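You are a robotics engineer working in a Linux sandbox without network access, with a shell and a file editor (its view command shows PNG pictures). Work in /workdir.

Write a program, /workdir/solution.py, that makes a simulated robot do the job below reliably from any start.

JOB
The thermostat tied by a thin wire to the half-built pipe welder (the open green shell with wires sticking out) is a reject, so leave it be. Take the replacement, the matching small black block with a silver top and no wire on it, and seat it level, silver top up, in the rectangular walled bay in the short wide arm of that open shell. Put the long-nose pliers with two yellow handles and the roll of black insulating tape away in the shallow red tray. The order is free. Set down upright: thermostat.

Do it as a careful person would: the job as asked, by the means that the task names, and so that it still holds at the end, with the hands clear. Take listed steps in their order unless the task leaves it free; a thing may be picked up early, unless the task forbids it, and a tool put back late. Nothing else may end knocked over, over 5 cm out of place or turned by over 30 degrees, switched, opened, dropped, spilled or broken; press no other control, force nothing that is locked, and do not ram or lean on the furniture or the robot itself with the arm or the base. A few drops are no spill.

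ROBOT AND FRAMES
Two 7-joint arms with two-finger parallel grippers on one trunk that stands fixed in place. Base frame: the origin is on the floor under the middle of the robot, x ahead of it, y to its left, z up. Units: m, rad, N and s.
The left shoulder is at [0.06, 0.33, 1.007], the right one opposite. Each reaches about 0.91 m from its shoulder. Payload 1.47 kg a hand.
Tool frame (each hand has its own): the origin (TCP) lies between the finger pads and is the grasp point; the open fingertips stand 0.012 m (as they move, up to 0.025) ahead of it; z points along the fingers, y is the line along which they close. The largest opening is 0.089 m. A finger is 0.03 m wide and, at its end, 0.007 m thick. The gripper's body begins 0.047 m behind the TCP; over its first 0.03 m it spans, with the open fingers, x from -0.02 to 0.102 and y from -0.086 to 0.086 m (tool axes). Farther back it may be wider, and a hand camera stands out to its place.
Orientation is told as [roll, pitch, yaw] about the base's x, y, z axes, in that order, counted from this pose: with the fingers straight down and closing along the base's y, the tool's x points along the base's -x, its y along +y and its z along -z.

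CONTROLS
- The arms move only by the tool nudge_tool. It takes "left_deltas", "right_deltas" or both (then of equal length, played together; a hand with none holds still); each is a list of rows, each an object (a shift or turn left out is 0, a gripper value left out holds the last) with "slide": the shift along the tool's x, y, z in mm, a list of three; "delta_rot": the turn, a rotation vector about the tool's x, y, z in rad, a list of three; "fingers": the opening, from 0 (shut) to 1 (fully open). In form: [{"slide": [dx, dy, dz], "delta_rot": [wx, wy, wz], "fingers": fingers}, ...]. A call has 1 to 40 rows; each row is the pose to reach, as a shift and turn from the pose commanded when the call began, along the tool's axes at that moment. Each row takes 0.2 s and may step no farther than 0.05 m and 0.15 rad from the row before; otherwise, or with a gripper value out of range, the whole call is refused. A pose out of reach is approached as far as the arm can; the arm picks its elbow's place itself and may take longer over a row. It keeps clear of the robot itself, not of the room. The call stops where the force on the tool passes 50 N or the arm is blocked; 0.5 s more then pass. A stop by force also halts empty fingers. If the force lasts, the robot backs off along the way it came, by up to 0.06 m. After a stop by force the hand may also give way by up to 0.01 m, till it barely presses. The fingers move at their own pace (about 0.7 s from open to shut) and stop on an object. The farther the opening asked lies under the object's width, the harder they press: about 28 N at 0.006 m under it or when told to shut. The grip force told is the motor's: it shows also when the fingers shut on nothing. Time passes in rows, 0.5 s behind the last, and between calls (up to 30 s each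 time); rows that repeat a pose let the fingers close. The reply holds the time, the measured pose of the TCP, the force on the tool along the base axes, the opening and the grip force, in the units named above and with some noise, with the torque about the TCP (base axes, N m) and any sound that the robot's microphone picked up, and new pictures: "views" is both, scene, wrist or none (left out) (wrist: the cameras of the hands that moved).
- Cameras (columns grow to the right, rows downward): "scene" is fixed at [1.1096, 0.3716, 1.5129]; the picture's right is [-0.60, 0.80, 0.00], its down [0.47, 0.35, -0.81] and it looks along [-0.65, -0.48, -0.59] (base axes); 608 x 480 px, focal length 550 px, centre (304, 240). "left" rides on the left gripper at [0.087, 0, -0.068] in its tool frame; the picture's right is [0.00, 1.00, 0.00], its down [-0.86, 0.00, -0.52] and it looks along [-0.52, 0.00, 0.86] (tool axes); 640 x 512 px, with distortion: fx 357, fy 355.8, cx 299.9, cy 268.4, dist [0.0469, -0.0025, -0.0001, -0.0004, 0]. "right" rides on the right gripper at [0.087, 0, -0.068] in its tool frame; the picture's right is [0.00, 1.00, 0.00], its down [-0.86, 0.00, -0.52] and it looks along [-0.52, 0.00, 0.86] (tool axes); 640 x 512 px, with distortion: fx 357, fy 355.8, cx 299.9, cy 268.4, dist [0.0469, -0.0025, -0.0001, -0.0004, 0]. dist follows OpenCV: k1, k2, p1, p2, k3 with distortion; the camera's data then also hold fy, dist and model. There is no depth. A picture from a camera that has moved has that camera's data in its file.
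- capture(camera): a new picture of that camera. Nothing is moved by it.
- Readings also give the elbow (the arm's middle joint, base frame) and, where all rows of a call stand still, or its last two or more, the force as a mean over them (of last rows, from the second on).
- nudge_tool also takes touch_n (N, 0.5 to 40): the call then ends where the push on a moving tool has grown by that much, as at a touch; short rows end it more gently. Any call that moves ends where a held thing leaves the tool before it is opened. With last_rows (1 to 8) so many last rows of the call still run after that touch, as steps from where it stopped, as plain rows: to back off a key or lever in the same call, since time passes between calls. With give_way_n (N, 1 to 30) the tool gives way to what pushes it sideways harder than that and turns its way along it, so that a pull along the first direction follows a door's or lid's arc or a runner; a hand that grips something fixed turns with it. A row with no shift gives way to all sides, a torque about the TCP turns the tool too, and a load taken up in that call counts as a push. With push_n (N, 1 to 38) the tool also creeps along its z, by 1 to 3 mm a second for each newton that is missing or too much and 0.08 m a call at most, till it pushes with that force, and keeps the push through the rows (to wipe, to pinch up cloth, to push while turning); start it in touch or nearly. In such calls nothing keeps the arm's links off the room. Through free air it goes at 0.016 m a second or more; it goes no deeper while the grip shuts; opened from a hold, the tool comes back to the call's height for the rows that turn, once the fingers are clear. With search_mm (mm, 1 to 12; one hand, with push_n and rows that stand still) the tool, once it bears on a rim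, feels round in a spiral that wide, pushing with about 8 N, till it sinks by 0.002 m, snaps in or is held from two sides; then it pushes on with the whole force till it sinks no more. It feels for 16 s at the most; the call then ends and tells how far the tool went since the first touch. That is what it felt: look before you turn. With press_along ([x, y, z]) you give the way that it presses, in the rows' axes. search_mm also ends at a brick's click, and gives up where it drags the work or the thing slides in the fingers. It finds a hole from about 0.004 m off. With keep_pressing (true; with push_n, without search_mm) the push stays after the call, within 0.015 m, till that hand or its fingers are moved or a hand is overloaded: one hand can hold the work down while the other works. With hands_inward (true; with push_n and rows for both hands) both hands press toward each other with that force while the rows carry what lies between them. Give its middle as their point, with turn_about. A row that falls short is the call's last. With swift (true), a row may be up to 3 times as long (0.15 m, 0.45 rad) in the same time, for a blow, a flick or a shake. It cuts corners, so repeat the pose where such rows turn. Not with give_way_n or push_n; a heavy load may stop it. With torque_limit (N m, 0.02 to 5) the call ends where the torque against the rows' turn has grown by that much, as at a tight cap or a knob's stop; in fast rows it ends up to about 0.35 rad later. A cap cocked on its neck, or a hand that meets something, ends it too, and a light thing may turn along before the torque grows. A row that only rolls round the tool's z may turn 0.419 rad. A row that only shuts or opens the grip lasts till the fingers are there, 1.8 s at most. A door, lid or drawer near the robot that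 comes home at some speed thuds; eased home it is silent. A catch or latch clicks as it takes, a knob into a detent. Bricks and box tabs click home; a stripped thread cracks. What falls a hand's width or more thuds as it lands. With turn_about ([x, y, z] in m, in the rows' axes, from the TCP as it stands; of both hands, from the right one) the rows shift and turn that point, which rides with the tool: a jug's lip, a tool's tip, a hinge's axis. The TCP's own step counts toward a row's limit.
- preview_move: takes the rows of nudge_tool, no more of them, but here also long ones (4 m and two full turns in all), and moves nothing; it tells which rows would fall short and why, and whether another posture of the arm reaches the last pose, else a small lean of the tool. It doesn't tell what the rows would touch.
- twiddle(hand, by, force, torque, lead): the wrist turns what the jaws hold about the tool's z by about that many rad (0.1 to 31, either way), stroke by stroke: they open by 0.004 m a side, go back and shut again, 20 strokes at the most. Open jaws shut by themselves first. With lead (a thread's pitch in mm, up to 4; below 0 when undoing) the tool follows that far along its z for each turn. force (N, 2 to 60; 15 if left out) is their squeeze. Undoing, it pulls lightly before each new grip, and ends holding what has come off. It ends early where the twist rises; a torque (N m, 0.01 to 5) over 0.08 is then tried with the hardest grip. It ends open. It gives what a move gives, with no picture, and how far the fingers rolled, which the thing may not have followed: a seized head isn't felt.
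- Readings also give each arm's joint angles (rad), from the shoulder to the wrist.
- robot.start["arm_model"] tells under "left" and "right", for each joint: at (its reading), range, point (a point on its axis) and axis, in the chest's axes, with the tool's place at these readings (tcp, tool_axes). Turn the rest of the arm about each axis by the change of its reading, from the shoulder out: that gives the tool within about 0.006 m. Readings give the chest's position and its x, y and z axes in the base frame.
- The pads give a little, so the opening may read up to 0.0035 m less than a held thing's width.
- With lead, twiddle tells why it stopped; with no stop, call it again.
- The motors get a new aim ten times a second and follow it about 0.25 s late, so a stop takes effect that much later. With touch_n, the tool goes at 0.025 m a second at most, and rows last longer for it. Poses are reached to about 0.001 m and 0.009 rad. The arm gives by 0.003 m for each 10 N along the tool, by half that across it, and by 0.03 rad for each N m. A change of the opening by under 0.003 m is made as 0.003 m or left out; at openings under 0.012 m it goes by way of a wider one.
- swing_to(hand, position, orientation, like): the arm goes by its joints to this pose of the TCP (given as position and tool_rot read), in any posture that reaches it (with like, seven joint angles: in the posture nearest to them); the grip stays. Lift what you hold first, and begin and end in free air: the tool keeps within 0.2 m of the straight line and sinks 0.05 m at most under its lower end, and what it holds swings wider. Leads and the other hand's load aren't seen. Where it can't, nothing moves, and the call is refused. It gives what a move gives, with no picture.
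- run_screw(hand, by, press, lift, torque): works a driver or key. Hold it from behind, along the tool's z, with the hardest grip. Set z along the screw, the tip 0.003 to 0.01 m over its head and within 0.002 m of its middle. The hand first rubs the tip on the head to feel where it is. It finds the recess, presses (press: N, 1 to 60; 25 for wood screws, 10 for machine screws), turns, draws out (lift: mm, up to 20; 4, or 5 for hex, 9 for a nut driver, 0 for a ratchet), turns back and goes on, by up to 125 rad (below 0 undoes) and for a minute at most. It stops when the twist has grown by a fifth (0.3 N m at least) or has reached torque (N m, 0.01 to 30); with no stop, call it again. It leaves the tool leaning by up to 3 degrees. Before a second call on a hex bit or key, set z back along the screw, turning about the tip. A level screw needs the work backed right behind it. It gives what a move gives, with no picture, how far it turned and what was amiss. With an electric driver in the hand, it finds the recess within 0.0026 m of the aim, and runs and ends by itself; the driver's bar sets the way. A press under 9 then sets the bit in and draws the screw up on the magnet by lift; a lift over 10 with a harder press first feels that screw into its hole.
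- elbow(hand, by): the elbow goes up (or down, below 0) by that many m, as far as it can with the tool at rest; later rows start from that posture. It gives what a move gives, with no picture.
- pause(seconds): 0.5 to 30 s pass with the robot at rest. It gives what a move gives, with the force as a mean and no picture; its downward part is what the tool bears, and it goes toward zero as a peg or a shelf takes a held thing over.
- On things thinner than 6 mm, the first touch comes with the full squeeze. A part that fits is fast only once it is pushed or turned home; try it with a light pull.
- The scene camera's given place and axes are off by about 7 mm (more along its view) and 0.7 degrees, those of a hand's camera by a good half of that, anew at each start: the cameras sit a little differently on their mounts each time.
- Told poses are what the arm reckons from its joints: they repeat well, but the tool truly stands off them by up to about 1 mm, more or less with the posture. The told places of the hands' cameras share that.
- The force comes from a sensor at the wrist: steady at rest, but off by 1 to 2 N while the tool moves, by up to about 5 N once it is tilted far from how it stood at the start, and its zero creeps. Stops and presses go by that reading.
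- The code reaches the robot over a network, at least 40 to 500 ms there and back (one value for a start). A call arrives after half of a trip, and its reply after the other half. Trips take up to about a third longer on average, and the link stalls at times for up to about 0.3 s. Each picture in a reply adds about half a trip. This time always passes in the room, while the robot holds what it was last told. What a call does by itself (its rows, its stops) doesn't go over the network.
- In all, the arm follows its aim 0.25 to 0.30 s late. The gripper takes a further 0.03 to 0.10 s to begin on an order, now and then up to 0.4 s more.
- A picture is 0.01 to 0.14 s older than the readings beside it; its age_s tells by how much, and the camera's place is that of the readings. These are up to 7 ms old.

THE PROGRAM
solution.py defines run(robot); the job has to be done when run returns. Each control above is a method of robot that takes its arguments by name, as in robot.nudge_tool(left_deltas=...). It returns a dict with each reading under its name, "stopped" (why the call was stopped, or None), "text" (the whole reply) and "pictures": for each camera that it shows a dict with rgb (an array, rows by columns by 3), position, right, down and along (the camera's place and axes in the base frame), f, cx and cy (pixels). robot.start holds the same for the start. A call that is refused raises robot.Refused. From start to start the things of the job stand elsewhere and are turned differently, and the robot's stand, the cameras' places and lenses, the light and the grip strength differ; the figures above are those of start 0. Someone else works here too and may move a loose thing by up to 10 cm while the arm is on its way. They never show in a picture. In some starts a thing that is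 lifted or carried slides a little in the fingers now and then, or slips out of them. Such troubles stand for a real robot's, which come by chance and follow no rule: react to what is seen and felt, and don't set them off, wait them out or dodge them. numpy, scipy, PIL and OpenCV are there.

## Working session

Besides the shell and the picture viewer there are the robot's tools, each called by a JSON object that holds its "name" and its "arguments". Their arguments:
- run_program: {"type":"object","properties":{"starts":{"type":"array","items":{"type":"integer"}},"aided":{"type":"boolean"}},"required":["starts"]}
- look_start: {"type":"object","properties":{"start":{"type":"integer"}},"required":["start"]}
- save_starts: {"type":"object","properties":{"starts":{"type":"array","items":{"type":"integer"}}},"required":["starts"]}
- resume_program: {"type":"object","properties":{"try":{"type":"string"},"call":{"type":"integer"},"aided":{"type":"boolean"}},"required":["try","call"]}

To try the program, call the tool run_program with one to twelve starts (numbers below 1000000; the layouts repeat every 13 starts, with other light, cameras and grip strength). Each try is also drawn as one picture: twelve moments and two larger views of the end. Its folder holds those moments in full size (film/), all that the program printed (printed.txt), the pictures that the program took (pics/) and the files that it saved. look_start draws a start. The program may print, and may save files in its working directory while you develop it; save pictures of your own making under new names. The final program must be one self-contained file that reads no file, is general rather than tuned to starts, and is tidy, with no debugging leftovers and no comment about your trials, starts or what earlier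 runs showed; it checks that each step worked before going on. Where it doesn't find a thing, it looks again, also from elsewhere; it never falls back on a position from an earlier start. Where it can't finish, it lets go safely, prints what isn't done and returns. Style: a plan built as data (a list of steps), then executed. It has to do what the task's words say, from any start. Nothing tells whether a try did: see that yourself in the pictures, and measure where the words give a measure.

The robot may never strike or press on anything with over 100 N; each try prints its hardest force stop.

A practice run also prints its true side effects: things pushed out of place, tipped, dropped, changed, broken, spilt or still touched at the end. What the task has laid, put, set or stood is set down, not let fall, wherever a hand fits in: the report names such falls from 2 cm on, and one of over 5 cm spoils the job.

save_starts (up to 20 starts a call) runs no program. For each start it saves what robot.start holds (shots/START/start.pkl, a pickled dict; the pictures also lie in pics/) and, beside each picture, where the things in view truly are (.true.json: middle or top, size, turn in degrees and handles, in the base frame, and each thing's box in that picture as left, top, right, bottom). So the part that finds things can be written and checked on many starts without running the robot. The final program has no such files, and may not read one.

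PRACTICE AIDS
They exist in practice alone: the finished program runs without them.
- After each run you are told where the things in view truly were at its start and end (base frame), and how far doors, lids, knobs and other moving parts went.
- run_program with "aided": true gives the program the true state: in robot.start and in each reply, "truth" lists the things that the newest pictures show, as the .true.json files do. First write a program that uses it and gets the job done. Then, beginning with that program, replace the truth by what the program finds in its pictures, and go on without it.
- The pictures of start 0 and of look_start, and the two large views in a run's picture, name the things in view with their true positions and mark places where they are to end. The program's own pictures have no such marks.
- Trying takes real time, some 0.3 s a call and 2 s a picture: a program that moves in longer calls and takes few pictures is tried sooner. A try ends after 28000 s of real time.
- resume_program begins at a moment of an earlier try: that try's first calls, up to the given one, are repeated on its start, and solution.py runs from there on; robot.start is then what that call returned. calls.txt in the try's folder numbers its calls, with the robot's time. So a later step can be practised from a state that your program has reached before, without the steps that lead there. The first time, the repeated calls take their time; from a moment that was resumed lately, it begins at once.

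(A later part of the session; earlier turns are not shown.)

```bash
cd /workdir && cat src/50_hand.py src/60_planning.py
```

```text
# ---------------------------------------------------------------- moving a hand

FINGERS_DOWN = np.diag([1.0, -1.0, -1.0])
WRIST_BACK, WRIST_OFFSET, LONGEST_STRETCH = 0.247, 0.076, 0.638
SAFE_HEIGHT = BENCH + 0.10                  # an empty hand travels with its TCP this high or higher
SIGHT = np.array([-np.sin(0.3), 0, np.cos(0.3)])        # a ray of the hand camera well clear of the fingers


def tool_rotation(facing, lean=0.0):
    """Fingers down with the camera on the `facing` side, then swung toward that side by `lean`."""
    return turn(facing * UP) @ FINGERS_DOWN @ turn((0, lean, 0))


def facing_and_lean(rotation):
    """Splits a tool's turn into the side its camera is on and a tilt about a level axis."""
    axis = np.cross(-UP, rotation[:, 2])
    lean = unit(axis) * np.arctan2(np.linalg.norm(axis), -rotation[2, 2])
    return heading(turn(-lean) @ rotation), lean


class Hand:
    def __init__(self, robot, side):
        self.robot, self.side, self.sign = robot, side, 1 if side == "left" else -1
        self.shoulder = np.array([0.06, 0.33 * self.sign, 1.007])
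        self.rest = pose((0.40, 0.45 * self.sign, 1.08), tool_rotation(0.0))
        self.mount, self.mount_support, self.bench_rgb = CAMERA_ON_TOOL, 0.0, None
        self.read(robot.start)
        self.aim = self.tool

    def read(self, reply):
        rotation = Rotation.from_euler("xyz", reply[f"{self.side}_tool_rot"]).as_matrix() @ np.diag([-1, 1, -1])
        self.tool = pose(reply[f"{self.side}_position"], rotation)
        self.opening = reply[f"{self.side}_gripper_width"]
        self.gripping = reply[f"{self.side}_gripper_force"] > 5
        self.roll = self.sign * reply[f"{self.side}_joint angles"][6]
        self.reply = reply

    def azimuth(self, point):
        return np.arctan2(point[1] - self.shoulder[1], point[0] - self.shoulder[0])

    def strain(self, tools):
        """The cost of reaching these tool poses: infinite past the arm's length or the wrist's stop."""
        back = np.einsum("...ji,...j->...i", tools[..., :3, :3], self.shoulder - tools[..., :3, 3])
        stretch = np.hypot(back[..., 2] + WRIST_BACK, np.hypot(back[..., 0], back[..., 1]) - WRIST_OFFSET)
        roll = np.abs(np.arctan2(back[..., 1], -back[..., 0]))
        cost = 2 * ramp(stretch, 0.60, LONGEST_STRETCH) + 0.1 * roll ** 2
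        return np.where((stretch < LONGEST_STRETCH) & (roll < 2.35), cost, np.inf)

    def between(self, start, goal, shares, roll=0.0):
        """Poses on the way from start to goal, turning the way round that the wrist allows."""
        ends = []
        for tool, near in ((start, roll), (goal, 0.0)):
            facing, lean = facing_and_lean(tool[:3, :3])
            middle = self.azimuth(tool[:3, 3]) + near
            ends.append(np.r_[tool[:3, 3], middle + wrapped(facing - middle), lean])
        return np.array([pose(point[:3], turn(point[4:]) @ tool_rotation(point[3]))
                         for point in ends[0] + np.outer(shares, ends[1] - ends[0])])

    def rows(self, start, goal, pace, roll):
        """Poses of evenly spaced rows, at most `pace` apart and turning no faster than fits that."""
        step = difference(*self.between(start, goal, (0, 0.01), roll))
        count = int(100 * max(np.linalg.norm(step[:3]) / pace, np.linalg.norm(step[3:]) / min(0.13, 0.02 + 4 * pace))) + 1
        return list(self.between(start, goal, np.arange(1, count + 1) / count, roll))

    def move(self, *goals, pace=0.04, opening=None, touch=None, picture=False):
        """Go through the goals in straight lines. With `touch` (N), gives whether it met something."""
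        path = self.rows(self.aim, goals[0], pace, self.roll)
        for start, goal in zip(goals, goals[1:]):
            path += self.rows(start, goal, pace, 0.0)
        path += path[-1:] if picture else []
        while path:
            part, path = path[:40], path[40:]
            steps = [difference(self.aim, tool) for tool in part]
            rows = [{"slide": (step[:3] / MM).tolist(), "delta_rot": step[3:].tolist()} for step in steps]
            if opening is not None:
                rows[0]["fingers"] = min(opening / FULL_OPENING, 1.0)
            options = {"touch_n": touch} if touch else {}
            if picture and not path:
                options["views"] = "wrist"
            self.read(self.robot.nudge_tool(**{f"{self.side}_deltas": rows}, **options))
            miss, stopped = difference(part[-1], self.tool), self.reply["stopped"]
            self.aim = self.tool
            if stopped and touch and "force" in stopped:
                return True
            if stopped or np.linalg.norm(miss[:3]) > 0.006:
                raise Trouble(f"the {self.side} arm {stopped or 'did not get there'}")
            self.aim = nudged(part[-1], 0.35 * miss)        # readings scatter around the pose commanded
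        return False

    def grip(self, opening):
        rows = [{"fingers": min(opening / FULL_OPENING, 1.0)}]
        self.read(self.robot.nudge_tool(**{f"{self.side}_deltas": rows}))
        if self.reply["stopped"]:
            self.aim = self.tool

    def rise(self):
        """Take the hand straight up from among the things."""
        if self.aim[2, 3] < SAFE_HEIGHT - 0.02:
            self.move(shifted(self.aim, (SAFE_HEIGHT - 0.015 - self.aim[2, 3]) * UP), pace=0.015)

    def travel(self, goal, **options):
        """Take the empty hand up, across and down to a pose."""
        self.rise()
        drop = min(SAFE_HEIGHT, self.aim[2, 3]) - goal[2, 3]
        self.move(*([shifted(goal, drop * UP)] if drop > 0 else []), goal, **options)

    def park(self):
        if apart(self.aim, self.rest) > 0.02:
            self.travel(self.rest)

    def view(self):
        """What the hand's camera shows now; the fingers in it tell where the camera sits."""
        picture = self.reply["pictures"].get(self.side) or self.robot.capture(camera=self.side)["pictures"][self.side]
        view = View(picture, self.tool, self.mount, self.opening, self.bench_rgb)
        self.bench_rgb = view.bench_rgb
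        return view

    def look(self, target, distance, lean=0.28):
        """Look at a point from about that far, as steeply from above as the arm allows."""
        for farther, more in product((0, 0.08, 0.2), np.arange(0, 0.6, 0.06)):
            rotation = tool_rotation(self.azimuth(target), lean + more)
            tool = pose(target - rotation @ (CAMERA_ON_TOOL[:3, 3] + (distance + farther) * SIGHT), rotation)
            if self.strain(tool) < 1.0:
                break
        else:
            raise Trouble(f"the {self.side} hand cannot look that far")
        self.travel(tool, opening=0.036, picture=True)
        if self.mount_support < 0.75:
            mount, support = camera_mount(self.reply["pictures"][self.side], self.opening)
            if support > max(0.55, self.mount_support):
                self.mount, self.mount_support = mount, support
        return self.view()


# ---------------------------------------------------------------- grasps, and the room they need

HOVER = 0.05                                # a grasp or place must be in reach this much higher, too
SMALLEST_GAP, EASY_GAP = 0.001, 0.006
RELEASE = 0.004                             # how much wider than a thing the fingers open to leave it


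def gripper_points(opening):
    """Points on the fingers, just inside them, on their links and on the gripper's body, in the tool frame."""
    tip, half = fingertip(opening) / MM, opening / 2 / MM
    points = [(x, half + y, tip) for x in (-16, 0, 16) for y in (-3.5, 0, 3.5, 7)]
    points += [(x, half + y, tip - z) for x, y in ((-16, 0), (-16, 7), (-9, 14), (0, 10.5), (9, 14), (16, 7), (16, 0))
               for z in (9, 22, 36)]
    points += [(x, half + y, tip - z) for x in (-14, 14) for y, z in ((28, 55), (44, 73))]
    points += [(-20, 0, -47), (-20, 45, -47), (102, 20, -47)]
    return np.vstack([points, np.multiply(points, (1, -1, 1))]) * MM


def placed(poses, points):
    """The points as they lie at each of the poses."""
    return points @ np.swapaxes(poses[..., :3, :3], -1, -2) + poses[..., None, :3, 3]


def tightness(gaps):
    return np.where(gaps < SMALLEST_GAP, np.inf, 8 * ramp(gaps, EASY_GAP, 0) ** 2)


def grown(mask, cells):
    return cv2.dilate(mask.astype(np.float32), np.ones((2 * cells + 1,) * 2, np.uint8))


def shrunk(mask, cells):
    return 1 - grown(1 - mask, cells)


@dataclass(eq=False)
class Grasp:
    tool: np.ndarray        # the tool's pose in the thing's frame
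    pads: np.ndarray        # the point of the thing between the pads
    width: float            # of the thing there
    squeezed: float         # the opening while it is held
    opening: float          # the opening to come down with
    cost: float
    grounded: bool          # whether the fingertips have to feel for the bench first


def grasp(x, facing, lean, low, middle, width, squeezed, play, cost):
    """A grasp (mm) with the fingers' lowest corner at `low` and the pads centred on (x, 0, middle)."""
    sine, cosine, rise = abs(np.sin(lean)), np.cos(lean), middle - low
    rear = -16 * cosine - rise * sine / cosine
    front = min(-16 * cosine + rise * cosine / max(sine, 1e-6), 16 * cosine - (rise - 32 * sine) * sine / cosine)
    tips = ((x, 0, low + 16 * sine) - np.sign(lean) * (rear + front) / 2 * bearing(facing)) * MM
    rotation = tool_rotation(facing, lean)
    return Grasp(pose(tips - fingertip(squeezed * MM) * rotation[:, 2], rotation), np.array([x, 0, middle]) * MM,
                 width * MM, squeezed * MM, (width + 2 * play) * MM, cost + 14 * lean ** 2 + 4 / play, low == 0)


GRASPS = {
    THERMOSTAT: [grasp(0, 0, 0, low, 15.5, 22.8, 22.8, play, cost)
                 for low, cost in ((11, 0), (13, 4)) for play in (3, 7)],
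    TAPE: [grasp(0, 0, lean, low, (low + 19) / 2, 62, 62, play, cost)
           for lean in np.arange(0, 1.0, 0.11) for low, cost in ((3, 0), (8.5, 0.5)) for play in (3.5, 8)],
    PLIERS: [grasp(x, facing, lean, 0, 4.5, 47, 32, play, cost)
             for x, cost in ((-55, 0), (-62, 0), (-47, 0.5), (-72, 1), (-82, 3)) for facing in (0, np.pi)
             for lean in (-0.12, 0, 0.12, 0.24, 0.36, 0.48) for play in (3, 7)
             if (x + 62) * lean * np.cos(facing) >= 0]}     # a raised edge of the pads would ride up the handles' bulge
ROUGH_GRASPS = {                            # good only for taking a thing to a better spot on the bench
    THERMOSTAT: [grasp(0, facing, lean, 4, 14, width, width, 5, 1)
                 for facing, width in ((0, 22.8), (np.pi / 2, 31)) for lean in (0, 0.2, 0.4, 0.6)],
    TAPE: [],
    PLIERS: [grasp(x, facing, lean, 0, 4.5, 18, 17, play, 2)
             for x in (-4, 2) for facing in (0, np.pi) for lean in (-0.12, 0, 0.15, 0.3, 0.45) for play in (2, 5)]}
BODIES = {kind: flat(spaced(edge, 48)) for kind, edge in (
    (THERMOSTAT, rectangle(16.5, 11.3)), (TAPE, arc(31)),
    (PLIERS, PLIERS_SIDE[:-2] + [(62, 7), (62, -7)] + mirrored(PLIERS_SIDE[:-2])[::-1] + PLIERS_SIDE[:1]))}


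def alike(kind, where):
    """All poses in which the thing lies just as it does at `where`."""
    yaws = np.arange(0, 2 * np.pi - 1e-6, kind.period or np.pi / 12)
    return where[..., None, :, :] @ np.array([flat_pose(0, 0, 0, yaw) for yaw in yaws])


class Surroundings:
    """What a thing on its way has to keep clear of: the other known things, and what pictures show."""

    def __init__(self, known, kind, goal, views):
        self.grid, self.solids = Grid((known[kind] + known[goal])[:3, 3] / 2, 0.4, MM), []
        own, shell, bare, clutter, welders = (self.grid.blank() for _ in range(5))
        for other, where in known.items():
            for polygon, height in other.solids:
                mask = self.grid.drawn(moved(where, flat(polygon, height / 2)))
                if other is kind:
                    own += mask
                else:
                    self.solids.append(self.layer(mask, moved(where, flat(polygon, height))[:, 2].max()))
                    shell += mask * (other is SHELL)
        for view in views:
            pixels = view.pixels(self.grid.points(BENCH + 0.004))
            clear = sample(view.clear, pixels) > 0.99
            empty = sample(np.maximum(view.colour("bench"), view.colour("red")), pixels) > 0.4
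            bare, clutter = np.where(clear, empty, bare), np.where(clear, ~empty, clutter)
            pixels = view.pixels(self.grid.points(BENCH + 0.03))
            welders = np.where(sample(view.clear, pixels) > 0.99, sample(view.colour("green"), pixels), welders)
        own = grown(own, 7) > 0
        self.solids.append(self.layer(grown(shrunk(welders * (grown(shell, 20) == 0), 8), 9), BENCH + 0.042))
        self.clutter = [self.layer(grown(shrunk(clutter * ~own, 1), 1), BENCH + 0.007)]
        self.not_bare = [self.layer(shrunk(1 - np.maximum(bare, own), 2), BENCH + 0.007)]

    @staticmethod
    def layer(mask, top):
        return cv2.distanceTransform((mask < 0.5).astype(np.uint8), cv2.DIST_L2, 5) * MM, top

    def gaps(self, layers, poses, points):
        """For each pose, how near its points come to those layers."""
        points = placed(poses, points)
        cells = np.round(self.grid.cells(points)).astype(int).clip(0, self.grid.count - 1)
        index = cells[..., 1] * self.grid.count + cells[..., 0]
        return np.min([np.hypot(distance.take(index), np.maximum(points[..., 2] - top, 0)).min(axis=-1)
                       for distance, top in layers], axis=0)

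    def cost(self, poses, points):
        return tightness(self.gaps(self.solids, poses, points)) + 2 * ramp(self.gaps(self.clutter, poses, points), 0.003, 0)

    def hand_cost(self, hand, tools, opening):
        """The cost of having the tool at each of these poses."""
        costs = hand.strain(pose(HOVER * UP) @ tools)
        fine = np.isfinite(costs)
        costs[fine] += self.cost(tools[fine], gripper_points(opening))
        return costs

    def clear_height(self, poses, points):
        """The height at which a thing passes over all that lies along these poses."""
        poses = poses.copy()
        for height in BENCH + np.arange(0.02, 0.07, 0.002):
            poses[:, 2, 3] = height
            if self.gaps(self.solids, poses, points).min() > 0.007:
                break
        return height


@dataclass(eq=False)
class Transfer:
    kind: Kind
    hand: Hand
    grasp: Grasp
    start: np.ndarray       # the thing's pose before
    place: np.ndarray       # and after
    goal: object
    room: Surroundings
    cost: float
    held: np.ndarray = None     # the thing's pose in the tool frame, once it is in the fingers


def best_transfer(hand, room, kind, grasps, goal, known):
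    """The cheapest way for a hand to take a thing to the goal, or None."""
    starts, best = alike(kind, known[kind]), None
    picks = [(option.cost + room.hand_cost(hand, starts @ option.tool, option.opening), option) for option in grasps]
    picks = sorted((pick for pick in picks if np.isfinite(pick[0].min())), key=lambda pick: pick[0].min())
    places, place_costs = goal.places(hand, room, kind, known) if picks else ([], [])
    for costs, option in picks if len(places) else []:
        hopeful = costs.min() + place_costs < (best.cost if best else np.inf)
        if hopeful.any():
            ends = alike(kind, places[hopeful])
            totals = costs.min() + place_costs[hopeful, None] + goal.hand_cost(hand, room, ends, option)
            if totals.min() < (best.cost if best else np.inf):
                place = ends.reshape(-1, 4, 4)[totals.argmin()]
                best = Transfer(kind, hand, option, starts[costs.argmin()], place, goal, room, totals.min())
    return best


# ---------------------------------------------------------------- where things go

class Goal:
    kind = None             # the thing that receives
    early = 0.008           # a touch no farther than this above the place counts as having arrived

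    def hand_cost(self, hand, room, places, option):
        return room.hand_cost(hand, places @ option.tool, option.width + RELEASE)

    def fitting_grasps(self, hand, room, kind, known):
        """The grasps with which a thing can be put here, each with the cost of doing so."""
        places, costs = self.places(hand, room, kind, known)
        rated = [(option, np.min(costs[:, None] + self.hand_cost(hand, room, alike(kind, places), option), initial=np.inf))
                 for option in GRASPS[kind]]
        return [(option, option.cost + cost) for option, cost in rated if np.isfinite(cost)]

    def way_in(self, place, known):
        """The thing's poses on its way down to the place."""
        return [place @ pose(0.035 * UP), place @ pose(0.01 * UP)]


class Bay(Goal):
    """The thermostat's place in the shell."""
    kind, early = SHELL, 0.003
    SEAT = flat_pose(0, 0, 0.002, np.pi / 2)

    def places(self, hand, room, kind, known):
        return (known[SHELL] @ self.SEAT)[None], np.zeros(1)

    def way_in(self, place, known):
        """Come down beside the wire that crosses the bay and push it aside, just over the ribs."""
        beside = known[SHELL][:3, :3] @ (-0.018, 0, 0)
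        return [shifted(place, shift) for shift in (beside + 0.036 * UP, beside + 0.012 * UP, 0.012 * UP)]

    def holds(self, kind, known):
        inside = inverse(known[SHELL] @ self.SEAT) @ known[kind]
        return bool(np.all(np.abs(inside[:3, 3]) < (0.005, 0.0035, 0.004))
                    and tilt(inside) < 0.08 and abs(wrapped(heading(inside), np.pi)) < 0.2)


class Tray(Goal):
    """Places in the tray: the pliers lie corner to corner, the tape beside their jaws."""
    kind = TRAY
    FLOOR, INSIDE = 0.002, np.array([0.063, 0.083])

    def free_places(self, room, kind, known):
        if kind is PLIERS:
            yaws = [quarter + side * angle for quarter in (np.pi / 2, -np.pi / 2) for side in (1, -1)
                    for angle in np.radians(np.arange(25, 38, 2))]
            middle, spans, step = pose((0.024, 0, 0)), (0.018, 0.006, 0), 0.0015
        else:
            yaws, middle, spans, step = [0.0], np.eye(4), (0.028, 0.048, 0), 0.002
        places = poses_around(known[TRAY] @ pose(self.FLOOR * UP), spans, step, np.outer(yaws, UP)) @ middle
        inside = np.abs(placed(inverse(known[TRAY]) @ places, BODIES[kind])[..., :2]) < self.INSIDE
        places = places[inside.all(axis=(1, 2))]
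        costs = room.cost(places, BODIES[kind])
        return places[np.isfinite(costs)], costs[np.isfinite(costs)]

    def crowding(self, hand, room, tapes, known):
        """The cost of laying the pliers down afterwards, with the tape at each of these poses."""
        places, costs = self.free_places(room, PLIERS, known)
        options = [option for option in GRASPS[PLIERS][::2] if np.isfinite(hand.strain(known[PLIERS] @ option.tool))]
        best = np.full(len(tapes), 40.0)
        if options and len(places):
            totals = costs + np.array([option.cost + self.hand_cost(hand, room, places, option) for option in options])
            for place, cost, choice in zip(places, totals.min(axis=0), totals.argmin(axis=0)):
                if np.isfinite(cost):
                    fingers = moved(options[choice].tool, gripper_points(options[choice].width + RELEASE))
                    taken = moved(place, np.vstack([BODIES[PLIERS], fingers[fingers[:, 2] < 0.022]]))
                    gaps = np.linalg.norm(tapes[:, None, :2, 3] - taken[:, :2], axis=-1).min(axis=1) - 0.032
                    best = np.minimum(best, cost + tightness(gaps))
        return best

    def places(self, hand, room, kind, known):
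        places, costs = self.free_places(room, kind, known)
        if kind is TAPE and PLIERS in known and not self.holds(PLIERS, known):
            costs = costs + self.crowding(hand, room, places, known)
        order = np.argsort(costs)[:300]
        return places[order], costs[order]

    def holds(self, kind, known):
        points = moved(inverse(known[TRAY]) @ known[kind], flat(kind.solids[0][0]))
        return bool(np.all(np.abs(points[:, :2]) < self.INSIDE + 0.003) and points[:, 2].max() < 0.015)


class Bench(Goal):
    """A free spot nearby at which the hand `taker` gets one of the rated `grasps` on the thing.

    The bench surely extends between the points in `ground`, where things were seen to lie.
    """

    def __init__(self, taker, grasps, ground):
        self.taker, self.grasps, self.ground = taker, grasps, cv2.convexHull(np.float32(ground)[:, :2] / MM)

    def places(self, hand, room, kind, known):
        here = flat_pose(*known[kind][:2, 3], BENCH, heading(known[kind]))
        places = poses_around(here, (0.16, 0.16, 0), 0.008)
        places = places[[cv2.pointPolygonTest(self.ground, place[:2, 3] / MM, True) > -10 for place in places]]
        places = places[room.gaps(room.solids + room.not_bare, places, BODIES[kind]) > 0.003]
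        costs = np.min([cost + room.hand_cost(self.taker, alike(kind, places) @ option.tool, option.opening)
                        for option, cost in self.grasps], axis=(0, 2))
        return places, costs + 20 * np.linalg.norm(places[:, :3, 3] - here[:3, 3], axis=1)
```

```bash
cd /workdir && cat src/70_job.py tools/tail.py
```

```text
# ---------------------------------------------------------------- knowing where things are

KINDS = (SHELL, TRAY, PLIERS, TAPE, THERMOSTAT)
CLOSE_LOOKS = {THERMOSTAT: (0, 0.18), SHELL: (0, 0.20), TAPE: (0, 0.22), PLIERS: (-0.04, 0.24), TRAY: (0, 0.27)}    # aim, distance
WIDE_LOOKS = [("right", (0.73, -0.28), 0.52, 0.55), ("left", (0.68, 0.10), 0.45, 0.5),
              ("right", (0.62, -0.10), 0.32, 0.3), ("right", (0.62, -0.42), 0.32, 0.3),
              ("right", (0.85, -0.45), 0.34, 0.6), ("right", (0.85, -0.12), 0.34, 0.6),
              ("left", (0.62, 0.25), 0.32, 0.3), ("left", (0.82, 0.15), 0.34, 0.55)]      # hand, aim, distance, lean
LIKELY, SURE = 0.45, 0.68                   # qualities of a sighting
WIRE_REACH, WIRE = 0.17, 0.18               # how far from the bay the reject can lie; how brightly its wire shows


class Eyes:
    """Keeps track of the things on the bench."""

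    def __init__(self, robot):
        self.hands = {side: Hand(robot, side) for side in ("left", "right")}
        self.known, self.ground, self.views, self.fresh = {}, [], [], None

    def hand(self, side):
        """A hand to work with; the other one gets out of the way."""
        for other in self.hands.values():
            if other.side != side:
                other.park()
        return self.hands[side]

    def nearest(self, where, side):
        """The hand to look with: the given one unless the other is much nearer."""
        return min(self.hands, key=lambda other: apart(pose(self.hands[other].shoulder), where) - 0.22 * (other == side))

    def note(self, kind, where):
        self.known[kind] = where
        self.ground.append(where[:3, 3])

    def resting(self, where):
        """The pose in which a thing would rest there: on the bench, or on the tray's floor."""
        if TRAY in self.known:
            inside = inverse(self.known[TRAY]) @ where
            if np.all(np.abs(inside[:2, 3]) < Tray.INSIDE):
                return self.known[TRAY] @ flat_pose(*inside[:2, 3], Tray.FLOOR, heading(inside))
        return flat_pose(*where[:2, 3], BENCH, heading(where))

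    def spot(self, view, kind, centre, radius, least, loose=None):
        found = sightings(view, kind, centre, radius, 8 if kind is THERMOSTAT and radius > 0.2 else 3,
                          levelled if kind is TRAY else self.resting, loose)
        return [sighting for sighting in found if sighting.quality > least]

    def may_be_reject(self, kind, where):
        return kind is THERMOSTAT and (SHELL not in self.known or 0.02 < apart(where, self.known[SHELL]) < WIRE_REACH)

    def wide_look(self, side, aim, distance, lean):
        self.fresh = None
        return self.hand(side).look(np.array([*aim, BENCH]), distance, lean)

    def survey(self):
        for look in WIDE_LOOKS[:2]:
            self.views.append(self.wide_look(*look))
            for kind in (kind for kind in KINDS if kind not in self.known):
                for sighting in self.spot(self.views[-1], kind, look[1], 0.36, SURE):
                    if kind not in self.known and not self.may_be_reject(kind, sighting.pose):
                        self.note(kind, sighting.pose)

    def hints(self, kind, side):
        """Places worth a close look: where the thing was last, then what wider looks suggest."""
        looks = sorted(WIDE_LOOKS, key=lambda look: look[0] != side)
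        if kind in self.known:
            last = self.known[kind]
            yield last
            looks.insert(0, (self.nearest(last, side), last[:2, 3], 0.34, 0.3))
        for look in looks:
            found = [sighting.pose for sighting in self.spot(self.wide_look(*look), kind, look[1], 0.36, LIKELY)]
            yield from sorted(found, key=lambda where: self.may_be_reject(kind, where))[:3]

    def close_look(self, kind, hint, side):
        """A picture from straight above a thing; the last one serves if nothing was touched since."""
        aim = hint @ pose((CLOSE_LOOKS[kind][0], 0, 0))
        if self.fresh is None or apart(self.fresh, aim) > 0.06:
            view = self.hand(self.nearest(aim, side)).look(np.array([*aim[:2, 3], BENCH + 0.015]), CLOSE_LOOKS[kind][1])
            self.views, self.fresh = self.views[:2] + self.views[2:][-2:] + [view], aim
        return self.views[-1]

    def inspect(self, kind, hint, side, loose):
        """The thing's pose if a close look shows it at or near the hint."""
        for _ in range(3):
            view = self.close_look(kind, hint, side)
            found = [sighting for sighting in self.spot(view, kind, hint[:3, 3], 0.13, LIKELY, loose)
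                     if not (self.may_be_reject(kind, sighting.pose) and wire_strength(view, sighting.pose) > WIRE)]
            if not found:
                return None
            best = max(found, key=lambda sighting: sighting.quality + 0.15 * (apart(sighting.pose, hint) < 0.025))
            if apart(best.pose, hint) < 0.025:
                return best.pose if best.quality > SURE else None
            hint, self.fresh = best.pose, None
        return None

    def locate(self, kind, side, loose=None):
        """Find a thing with a close look, and bring its neighbours in that picture up to date."""
        for hint in self.hints(kind, side):
            where = self.inspect(kind, hint, side, loose)
            if where is not None:
                self.note(kind, where)
                for other, last in self.known.items():
                    if other not in (kind, SHELL) and apart(last, where) < 0.17:
                        for sighting in self.spot(self.views[-1], other, last[:3, 3], 0.012, 0.8)[:1]:
                            self.known[other] = sighting.pose
                return
        self.known.pop(kind, None)
        raise Trouble(f"the {kind.name} is nowhere to be seen")


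# ---------------------------------------------------------------- moving things

TOUCH = 4.0                                 # N
STEADY = (4, 0.08)                          # how far a thing just seen may seem to have moved: mm, rad
ANY_LIE = (0.003, 0.08)                     # a thing that was put down need not lie level: m, rad
TRIES, ROUNDS = 4, 4


class Job(Eyes):

    def __init__(self, robot):
        super().__init__(robot)
        self.transfers = 0

    def choose(self, kind, goal, hand):
        """The transfer that takes a thing to its goal or, where there is none, one that makes way for it."""
        room = Surroundings(self.known, kind, goal.kind, self.views)
        plan = best_transfer(hand, room, kind, GRASPS[kind], goal, self.known)
        if plan:
            return plan
        grasps = goal.fitting_grasps(hand, room, kind, self.known)
        if not grasps and kind is PLIERS and TAPE in self.known and goal.holds(TAPE, self.known):
            return self.choose(TAPE, goal, hand)
        plans = [best_transfer(helper, room, kind, ROUGH_GRASPS[kind], Bench(hand, grasps, self.ground), self.known)
                 for helper in self.hands.values() if grasps]
        if not any(plans):
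            raise Trouble(f"there is no way to move the {kind.name}")
        return min(filter(None, plans), key=lambda plan: plan.cost)

    def pick(self, plan):
        hand, option, name = self.hand(plan.hand.side), plan.grasp, plan.kind.name
        tool = plan.start @ option.tool
        hand.travel(shifted(tool, 0.03 * UP - 0.025 * tool[:3, 2]), opening=option.opening, picture=True)
        where, support = fit_thing(hand.view(), plan.kind, plan.start, STEADY, least=0.4)
        if support < 0.5 or apart(where, plan.start) > 0.004:
            raise Trouble(f"the {name} is no longer where it was")
        plan.start, tool = where, where @ option.tool
        hand.move(shifted(tool, 0.03 * UP), pace=0.015)
        met = hand.move(tool, pace=0.005, touch=TOUCH)
        if option.grounded and not met:
            hand.move(shifted(tool, -0.009 * UP), pace=0.0015, touch=TOUCH)
        if hand.tool[2, 3] > tool[2, 3] + (0.0 if option.grounded else 0.003):
            raise Trouble(f"the fingers met something beside the {name}")
        if option.grounded:
            hand.move(hand.aim @ pose((0, 0, fingertip(option.opening) - fingertip(option.width))))
        hand.grip(0.0)
        if abs(hand.opening - option.squeezed) > 0.004:
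            raise Trouble(f"the fingers did not close on the {name}")
        plan.held = inverse(option.tool)
        plan.held[::2, 3] = (inverse(hand.tool) @ where)[::2, 3]

    def check_grip(self, plan):
        """See how the thing sits in the fingers now. Gives the picture with the thing left out."""
        view = plan.hand.view()
        where, support = fit_held(view, plan.kind, view.tool @ plan.held, plan.grasp.pads)
        if support < 0.4 or not self.holding(plan):
            raise Trouble(f"the {plan.kind.name} has slipped in the fingers")
        plan.held = inverse(view.tool) @ where
        for polygon, height in plan.kind.solids:
            view.hide(moved(where, np.vstack([flat(polygon), flat(polygon, height)])))
        return view

    @staticmethod
    def holding(plan):
        return plan.held is not None and plan.hand.gripping and plan.hand.opening > 0.003

    def check_place(self, plan, view):
        """See that the receiving thing is still there and that the fingers fit in as they grip now."""
        kind, hand = plan.goal.kind, plan.hand
        tool = plan.place @ inverse(plan.held)
        if plan.room.gaps(plan.room.solids, tool, gripper_points(hand.opening)) == 0 or np.isinf(hand.strain(tool)):
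            raise Trouble(f"the {plan.kind.name} has slid too far in the fingers")
        where, support = fit_thing(view, kind, self.known[kind], STEADY, least=0.3)
        if support < 0.5 or apart(where, self.known[kind]) > 0.005:
            raise Trouble(f"the {kind.name} is no longer where it was")
        return where @ inverse(self.known[kind]) @ plan.place

    def cross(self, plan, target):
        """Lift the thing just over what is in its way; gives the tool's pose at that height over `target`."""
        hand, tool = plan.hand, target @ inverse(plan.held)
        way = hand.between(hand.aim, tool, np.linspace(0, 1, 60), hand.roll) @ plan.held
        height = max(plan.room.clear_height(way, BODIES[plan.kind]), target[2, 3], way[0, 2, 3])
        hand.move(shifted(hand.aim, (height - way[0, 2, 3]) * UP), pace=0.008, picture=True)
        return shifted(target, (height - target[2, 3]) * UP)

    def set_down(self, plan, place, way):
        """Lower the thing along `way` until it touches. Gives how far above its place that was."""
        hand, grip = plan.hand, inverse(plan.held)
        if not hand.move(*[where @ grip for where in way], pace=0.004, touch=TOUCH + 2):
            hand.move(shifted(place, -0.006 * UP) @ grip, pace=0.0015, touch=TOUCH)
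        return (hand.tool @ plan.held)[2, 3] - place[2, 3]

    def to_bench(self, plan, place):
        plan.hand.move(self.cross(plan, place) @ inverse(plan.held), pace=0.012)
        self.set_down(plan, place, [shifted(place, 0.008 * UP)])

    def to_goal(self, plan):
        for _ in range(3):
            over = self.cross(plan, plan.goal.way_in(plan.place, self.known)[0])
            self.check_grip(plan)
            plan.hand.move(over @ inverse(plan.held), pace=0.02, picture=True)
            place = self.check_place(plan, self.check_grip(plan))
            if self.set_down(plan, place, plan.goal.way_in(place, self.known)) < plan.goal.early:
                return
        raise Trouble(f"the {plan.kind.name} does not go down into its place")

    def let_go(self, plan):
        hand = plan.hand
        if plan.held is not None:
            self.known[plan.kind] = hand.tool @ plan.held
        if hand.gripping:
            hand.grip(max(hand.opening, plan.grasp.width) + RELEASE)
        hand.rise()

    def transfer(self, plan):
        """Carry out a transfer; after trouble on the way the thing goes back to where it lay."""
        self.transfers, self.fresh = self.transfers + 1, None
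        try:
            self.pick(plan)
            if plan.goal.kind is None:
                self.to_bench(plan, plan.place)
            else:
                self.to_goal(plan)
        except Trouble:
            if self.holding(plan):
                self.to_bench(plan, plan.start)
            raise
        finally:
            self.let_go(plan)

    def attempt(self, step):
        """Look, and act on what is seen, until the step is seen to be done. Gives whether it is."""
        for left in range(TRIES, -1, -1):
            try:
                self.locate(step.goal.kind, step.side)
                arrived = step.thing in self.known and apart(self.known[step.thing], self.known[step.goal.kind]) < 0.07
                self.locate(step.thing, step.side, ANY_LIE if arrived else None)
                if step.goal.holds(step.thing, self.known):
                    return True
                plan = self.choose(step.thing, step.goal, self.hands[step.side])
            except Trouble as trouble:
                print(f"{step.text}: {trouble}")
                return False
            try:
                if left:
                    self.transfer(plan)
            except Trouble as trouble:
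                print(f"{step.text}: {trouble}; looking again")
        return False


# ---------------------------------------------------------------- the plan

@dataclass
class Step:
    text: str
    thing: Kind
    goal: Goal
    side: str


PLAN = [
    Step("seat the spare thermostat in the shell's bay", THERMOSTAT, Bay(), "left"),
    Step("put the insulating tape in the red tray", TAPE, Tray(), "right"),
    Step("put the long-nose pliers in the red tray", PLIERS, Tray(), "right"),
]


def run(robot):
    """Go through the plan until a whole round finds nothing more to move, then clear the hands."""
    job, undone = Job(robot), PLAN
    job.survey()
    for _ in range(ROUNDS):
        transfers = job.transfers
        undone = [step for step in PLAN if not job.attempt(step)]
        if job.transfers == transfers:
            break
    for hand in job.hands.values():
        hand.park()
    for step in PLAN:
        print("NOT DONE:" if step in undone else "done:", step.text)


# ======== DEV TAIL
import pickle as _pk, time as _tm, traceback as _tb
_LOG = open('log.txt', 'w')
_TRUTH, _REC = {}, []
def log(*a):
    _LOG.write(' '.join(str(x) for x in a) + '\n'); _LOG.flush()
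_print = print
def print(*a):
    log('PRINT', *a); _print(*a)
np.set_printoptions(precision=1, suppress=True, linewidth=200)
def _v(M): return np.r_[M[:3, 3] * 1000, np.degrees([tilt(M), heading(M)])]
_NAMES = {THERMOSTAT: 'spare thermostat', SHELL: 'thermostat bay of the half-built welder', PLIERS: 'long-nose pliers', TAPE: 'insulating tape', TRAY: 'thermostat tray'}
def _t(kind):
    t = _TRUTH.get(_NAMES[kind])
    if not t: return ''
    extra = _TRUTH.get('long-nose pliers moving arm', {}).get('pivot') if kind is PLIERS else t.get('foot_top_z')
    return f"TRUE {t.get('centre', t.get('top'))} yaw {t.get('yaw')} tilt {t.get('tilt')} {extra}"
class _Robot:
    def __init__(s, r): s.r, s.start, s.Refused, s.n = r, r.start, r.Refused, 0
    def __getattr__(s, name):
        def call(**k):
            r = getattr(s.r, name)(**k); s.n += 1
            for t in r.get('truth', []): _TRUTH[t['name']] = t
            side = k.get('camera') or k.get('hand') or ('left' if 'left_deltas' in k else 'right')
            if side == 'scene': side = 'left'
            if name == 'capture':
                log(f'  #{s.n} capture', side, list(r)); return r
            snd = [l for l in r['text'].split('\n') if 'sound' in l.lower() or 'heard' in l.lower()]
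            log(f"  #{s.n} {r['time']} {name[:5]} {side[0]} n={len(k.get(side + '_deltas', []))} {r[side + '_position']} w {r[side + '_gripper_width']} {r[side + '_gripper_force']} F {r[side + '_wrist_force']} q {np.round(r[side + '_joint angles'], 1).tolist()} el {r[side + '_elbow'][2]}", 'touch' if 'touch_n' in k else '', 'PIC' if r['pictures'] else '', (r['stopped'] or '')[:110], *snd)
            _REC.append((s.n, {a: b for a, b in r.items() if a not in ('pictures',)}))
            return r
        return call
def _wrap(owner, name, after):
    f = getattr(owner, name) if not isinstance(owner, dict) else owner[name]
    def g(*a, **k):
        t0 = _tm.process_time()
        try: r = f(*a, **k)
        except Trouble as e:
            log('TROUBLE in', name, e); raise
        after(r, _tm.process_time() - t0, *a, **k); return r
    setattr(owner, name, g) if not isinstance(owner, dict) else owner.__setitem__(name, g)
_wrap(Eyes, 'spot', lambda r, dt, s, view, kind, centre, radius, *a, **k: log(f'    spot {kind.name} r={radius} {dt:.1f}s', *[f'{x.likeness:.2f}*{x.support:.2f} {_v(x.pose)}' for x in r[:3]]))
_wrap(Eyes, 'locate', lambda r, dt, s, kind, *a, **k: log('LOCATED', kind.name, _v(s.known[kind]), _t(kind)))
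def _plan(p, dt, s, *a):
    tool = p.start @ p.grasp.tool
    log(f'PLAN {p.kind.name} {p.hand.side} {type(p.goal).__name__} cost {p.cost:.1f} pads {p.grasp.pads * 1e3} open {p.grasp.opening * 1e3:.0f} lean {np.degrees(np.arccos(-tool[2, 2])):.0f} start {_v(p.start)} place {_v(p.place)} gaps pick {1e3 * p.room.gaps(p.room.solids, tool, gripper_points(p.grasp.opening)):.1f} place {1e3 * p.room.gaps(p.room.solids, p.place @ p.grasp.tool, gripper_points(p.grasp.width + RELEASE)):.1f} body {1e3 * p.room.gaps(p.room.solids, p.place, BODIES[p.kind]):.1f} {dt:.1f}s')
_wrap(Job, 'choose', _plan)
def _fit(r, dt, view, kind, start, slack=None, **k):
    if slack: log(f'    refit {kind.name} support {r[1]:.2f} moved {difference(start, r[0]) * 1e3}', _t(kind))
_wrap(globals(), 'fit_thing', _fit)
_wrap(globals(), 'fit_held', lambda r, dt, view, kind, e, pads: log(f'    held {kind.name} support {r[1]:.2f} moved {difference(e @ pose(pads), r[0] @ pose(pads)) * 1e3} at {_v(r[0])}', _t(kind)))
_wrap(globals(), 'camera_mount', lambda r, dt, *a: log(f'    mount {r[1]:.2f} {difference(CAMERA_ON_TOOL, r[0]) * 1e3}'))
_wrap(globals(), 'wire_strength', lambda r, dt, *a: log(f'    wire {r:.2f}'))
_wrap(Job, 'set_down', lambda r, dt, s, p, place, way: log(f'SET DOWN {p.kind.name} {r * 1e3:.1f} above; off {difference(place, p.hand.tool @ p.held) * 1e3}'))
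_run = run
def run(robot):
    try: _run(_Robot(robot))
    except Exception:
        log(_tb.format_exc()); raise
    finally: _pk.dump(_REC, open('rec.pkl', 'wb'))
```

View /workdir/start0/pics/000_scene.png

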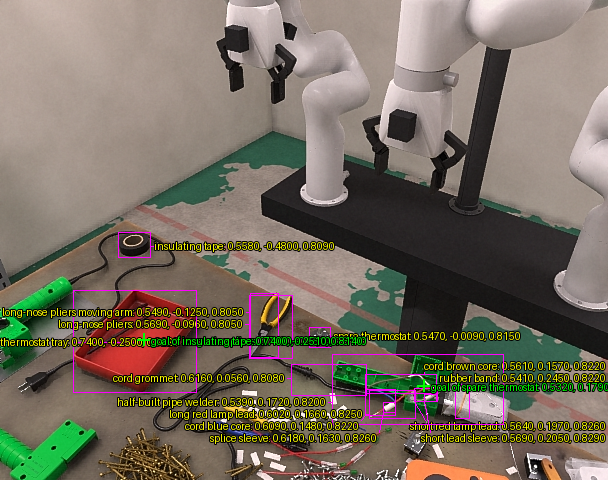

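```bash
cd /workdir && ls runs | tail -30; cat tools/sh.py tools/x.py tools/brief.py tools/lg.sh; cat tools/exp2.py
```

```text
004_start0
004_start11
005_start0
006_start1
006_start10
006_start11
006_start12
006_start2
006_start3
006_start4
006_start5
006_start6
006_start7
006_start8
006_start9
007_start3
008_start3
009_start3
010_start13
010_start14
010_start16
010_start20
010_start24
010_start25
011_start24
011_start26
011_start27
011_start28
011_start29
011_start30
from x import *
# sh.py run scale cols n...   (n or n:x0,y0,w,h)
run,sc,cols=sys.argv[1],float(sys.argv[2]),int(sys.argv[3]); V=pics(run); ims=[]
for a in sys.argv[4:]:
    n,*box=a.split(':'); im=V[int(n)].rgb[:,:,::-1].astype(np.uint8); k=sc
    if box:
        x,y,w=map(int,box[0].split(',')); im=im[y:y+int(w*.8),x:x+w]; k=sc*640/w
    im=cv2.resize(im,(int(640*sc),int(512*sc)),interpolation=cv2.INTER_CUBIC if k>1 else cv2.INTER_AREA); cv2.putText(im,n,(4,16),0,0.6,(0,255,255),2); ims.append(im)
while len(ims)%cols: ims.append(0*ims[0])
cv2.imwrite('/workdir/view/a.png',np.vstack([np.hstack(ims[i:i+cols]) for i in range(0,len(ims),cols)]))
from dev import *
from PIL import Image
def load(run,name):
    p=json.load(open(f'/workdir/runs/{run}/pics/{name}.json')); p['rgb']=np.array(Image.open(f'/workdir/runs/{run}/pics/{name}.png').convert('RGB')); return p
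def pics(run):
    """list of (n, reply, side, view) for a logged run"""
    import re
    rec=dict(pickle.load(open(f'/workdir/runs/{run}/rec.pkl','rb')))
    ns=[int(m.group(1)) for m in re.finditer(r'#(\d+) .*(PIC|capture)',open(f'/workdir/runs/{run}/log.txt').read())]
    files=[f.split('/')[-1][:-4] for f in sorted(glob.glob(f'/workdir/runs/{run}/pics/*.png')) if '/000_' not in f]
    assert len(ns)==len(files),(len(ns),len(files))
    out=[];mounts={};rgb={}
    for n,f in zip(ns,files):
        side=f.split('_')[1]; p=load(run,f); r=rec[n] if n in rec else rec[n-1]
        if side=='scene': continue
        if side not in mounts: mounts[side]=camera_mount(p,r[side+'_gripper_width'])[0]
        v=View(p,tool_of(r,side),mounts[side],r[side+'_gripper_width'],rgb.get(side)); rgb[side]=v.bench_rgb
        v.n,v.reply,v.side,v.file=n,r,side,f; v.T={t['name']:t for t in r.get('truth',[])}
        out.append(v)
    return {v.n:v for v in out}
import sys,glob,re
for run in sys.argv[1:]:
  for d in sorted(glob.glob(f'/workdir/runs/{run}*'),key=lambda d:int(d.split('start')[1])):
    L=open(d+'/log.txt').read().split('\n'); print('=====',d.split('/')[-1], [l for l in L if l.startswith('  #')][-1].split()[:2])
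    for l in L:
        if l.startswith('PRINT done'): continue
        if l.startswith(('PRINT','Trace','SET')) or 'Error' in l: print(l[:170])
        elif l.startswith('PLAN'): print(re.sub(r'start \[.*?\] place \[.*?\] ','',l))
        elif 'left the tool' in l or 'limit' in l or 'blocked' in l: print(re.sub(r' q \[.*?\]','',l)[:200])
#!/bin/sh
# lg.sh run from to
awk -v a=$2 -v b=$3 '/^  #/{n=substr($1,2)+0} n>=a&&n<=b' runs/$1/log.txt | sed -e 's/ q \[[^]]*\] el [0-9.]*//' -e 's/nudge //' -e 's/stopped in row \([0-9]*\) ([a-z]* hand): /STOP \1 /' -e 's/the force on the tool changed.*/touch/' | cut -c1-${4:-170}

def _rel(hand, kind, tag, plan):
    t = _TRUTH.get(_NAMES[kind]); c = np.array(t['centre'])
    w, s = fit_held0(hand.view(), kind, hand.tool @ plan.held, plan.grasp.pads)
    log('RES', kind.name, tag, 'w', hand.opening, 'true in tool', (inverse(hand.tool) @ np.r_[c, 1])[:3] * 1e3, 'tilt', t['tilt'], 'fit', f'{s:.2f}', difference(hand.tool @ plan.held @ pose(plan.grasp.pads), w @ pose(plan.grasp.pads)) * 1e3)
fit_held0 = [c.cell_contents for c in fit_held.__closure__ if getattr(c.cell_contents, '__name__', '') == 'fit_held'][0]
def _run(robot):
    job = Job(robot); job.survey()
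    for kind, side, o, n in ((THERMOSTAT, 'left', grasp(0, 0, 0, 3, 10, 22.8, 22.8, 7, 0), 4), (PLIERS, 'right', None, 2), (TAPE, 'right', None, 2)):
      for i in range(n):
        try:
            job.fresh = None; job.locate(kind, side); hand = job.hand(side)
            room = Surroundings(job.known, kind, TRAY, job.views)
            starts = alike(kind, job.known[kind])
            cost, oo, st = min(((c + q.cost, q, s) for q in ([o] if o else GRASPS[kind]) for c, s in zip(room.hand_cost(hand, starts @ q.tool, q.opening), starts)), key=lambda a: a[0])
            if not np.isfinite(cost): break
            plan = Transfer(kind, hand, oo, st, st, Goal(), room, 0)
            try:
                job.pick(plan)
                hand.move(shifted(hand.aim, 0.04 * UP), pace=0.008, picture=True); _rel(hand, kind, 'up', plan)
                a = hand.aim
                hand.move(shifted(a, (-0.03, 0.1 * hand.sign, 0)), pace=0.02, picture=True); _rel(hand, kind, 'out', plan)
                hand.move(a, pace=0.02, picture=True); _rel(hand, kind, 'back', plan)
                job.set_down(plan, plan.start, [shifted(plan.start, 0.008 * UP)])
            finally:
                job.let_go(plan)
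        except Trouble as t:
            log('RES trouble', t)
```

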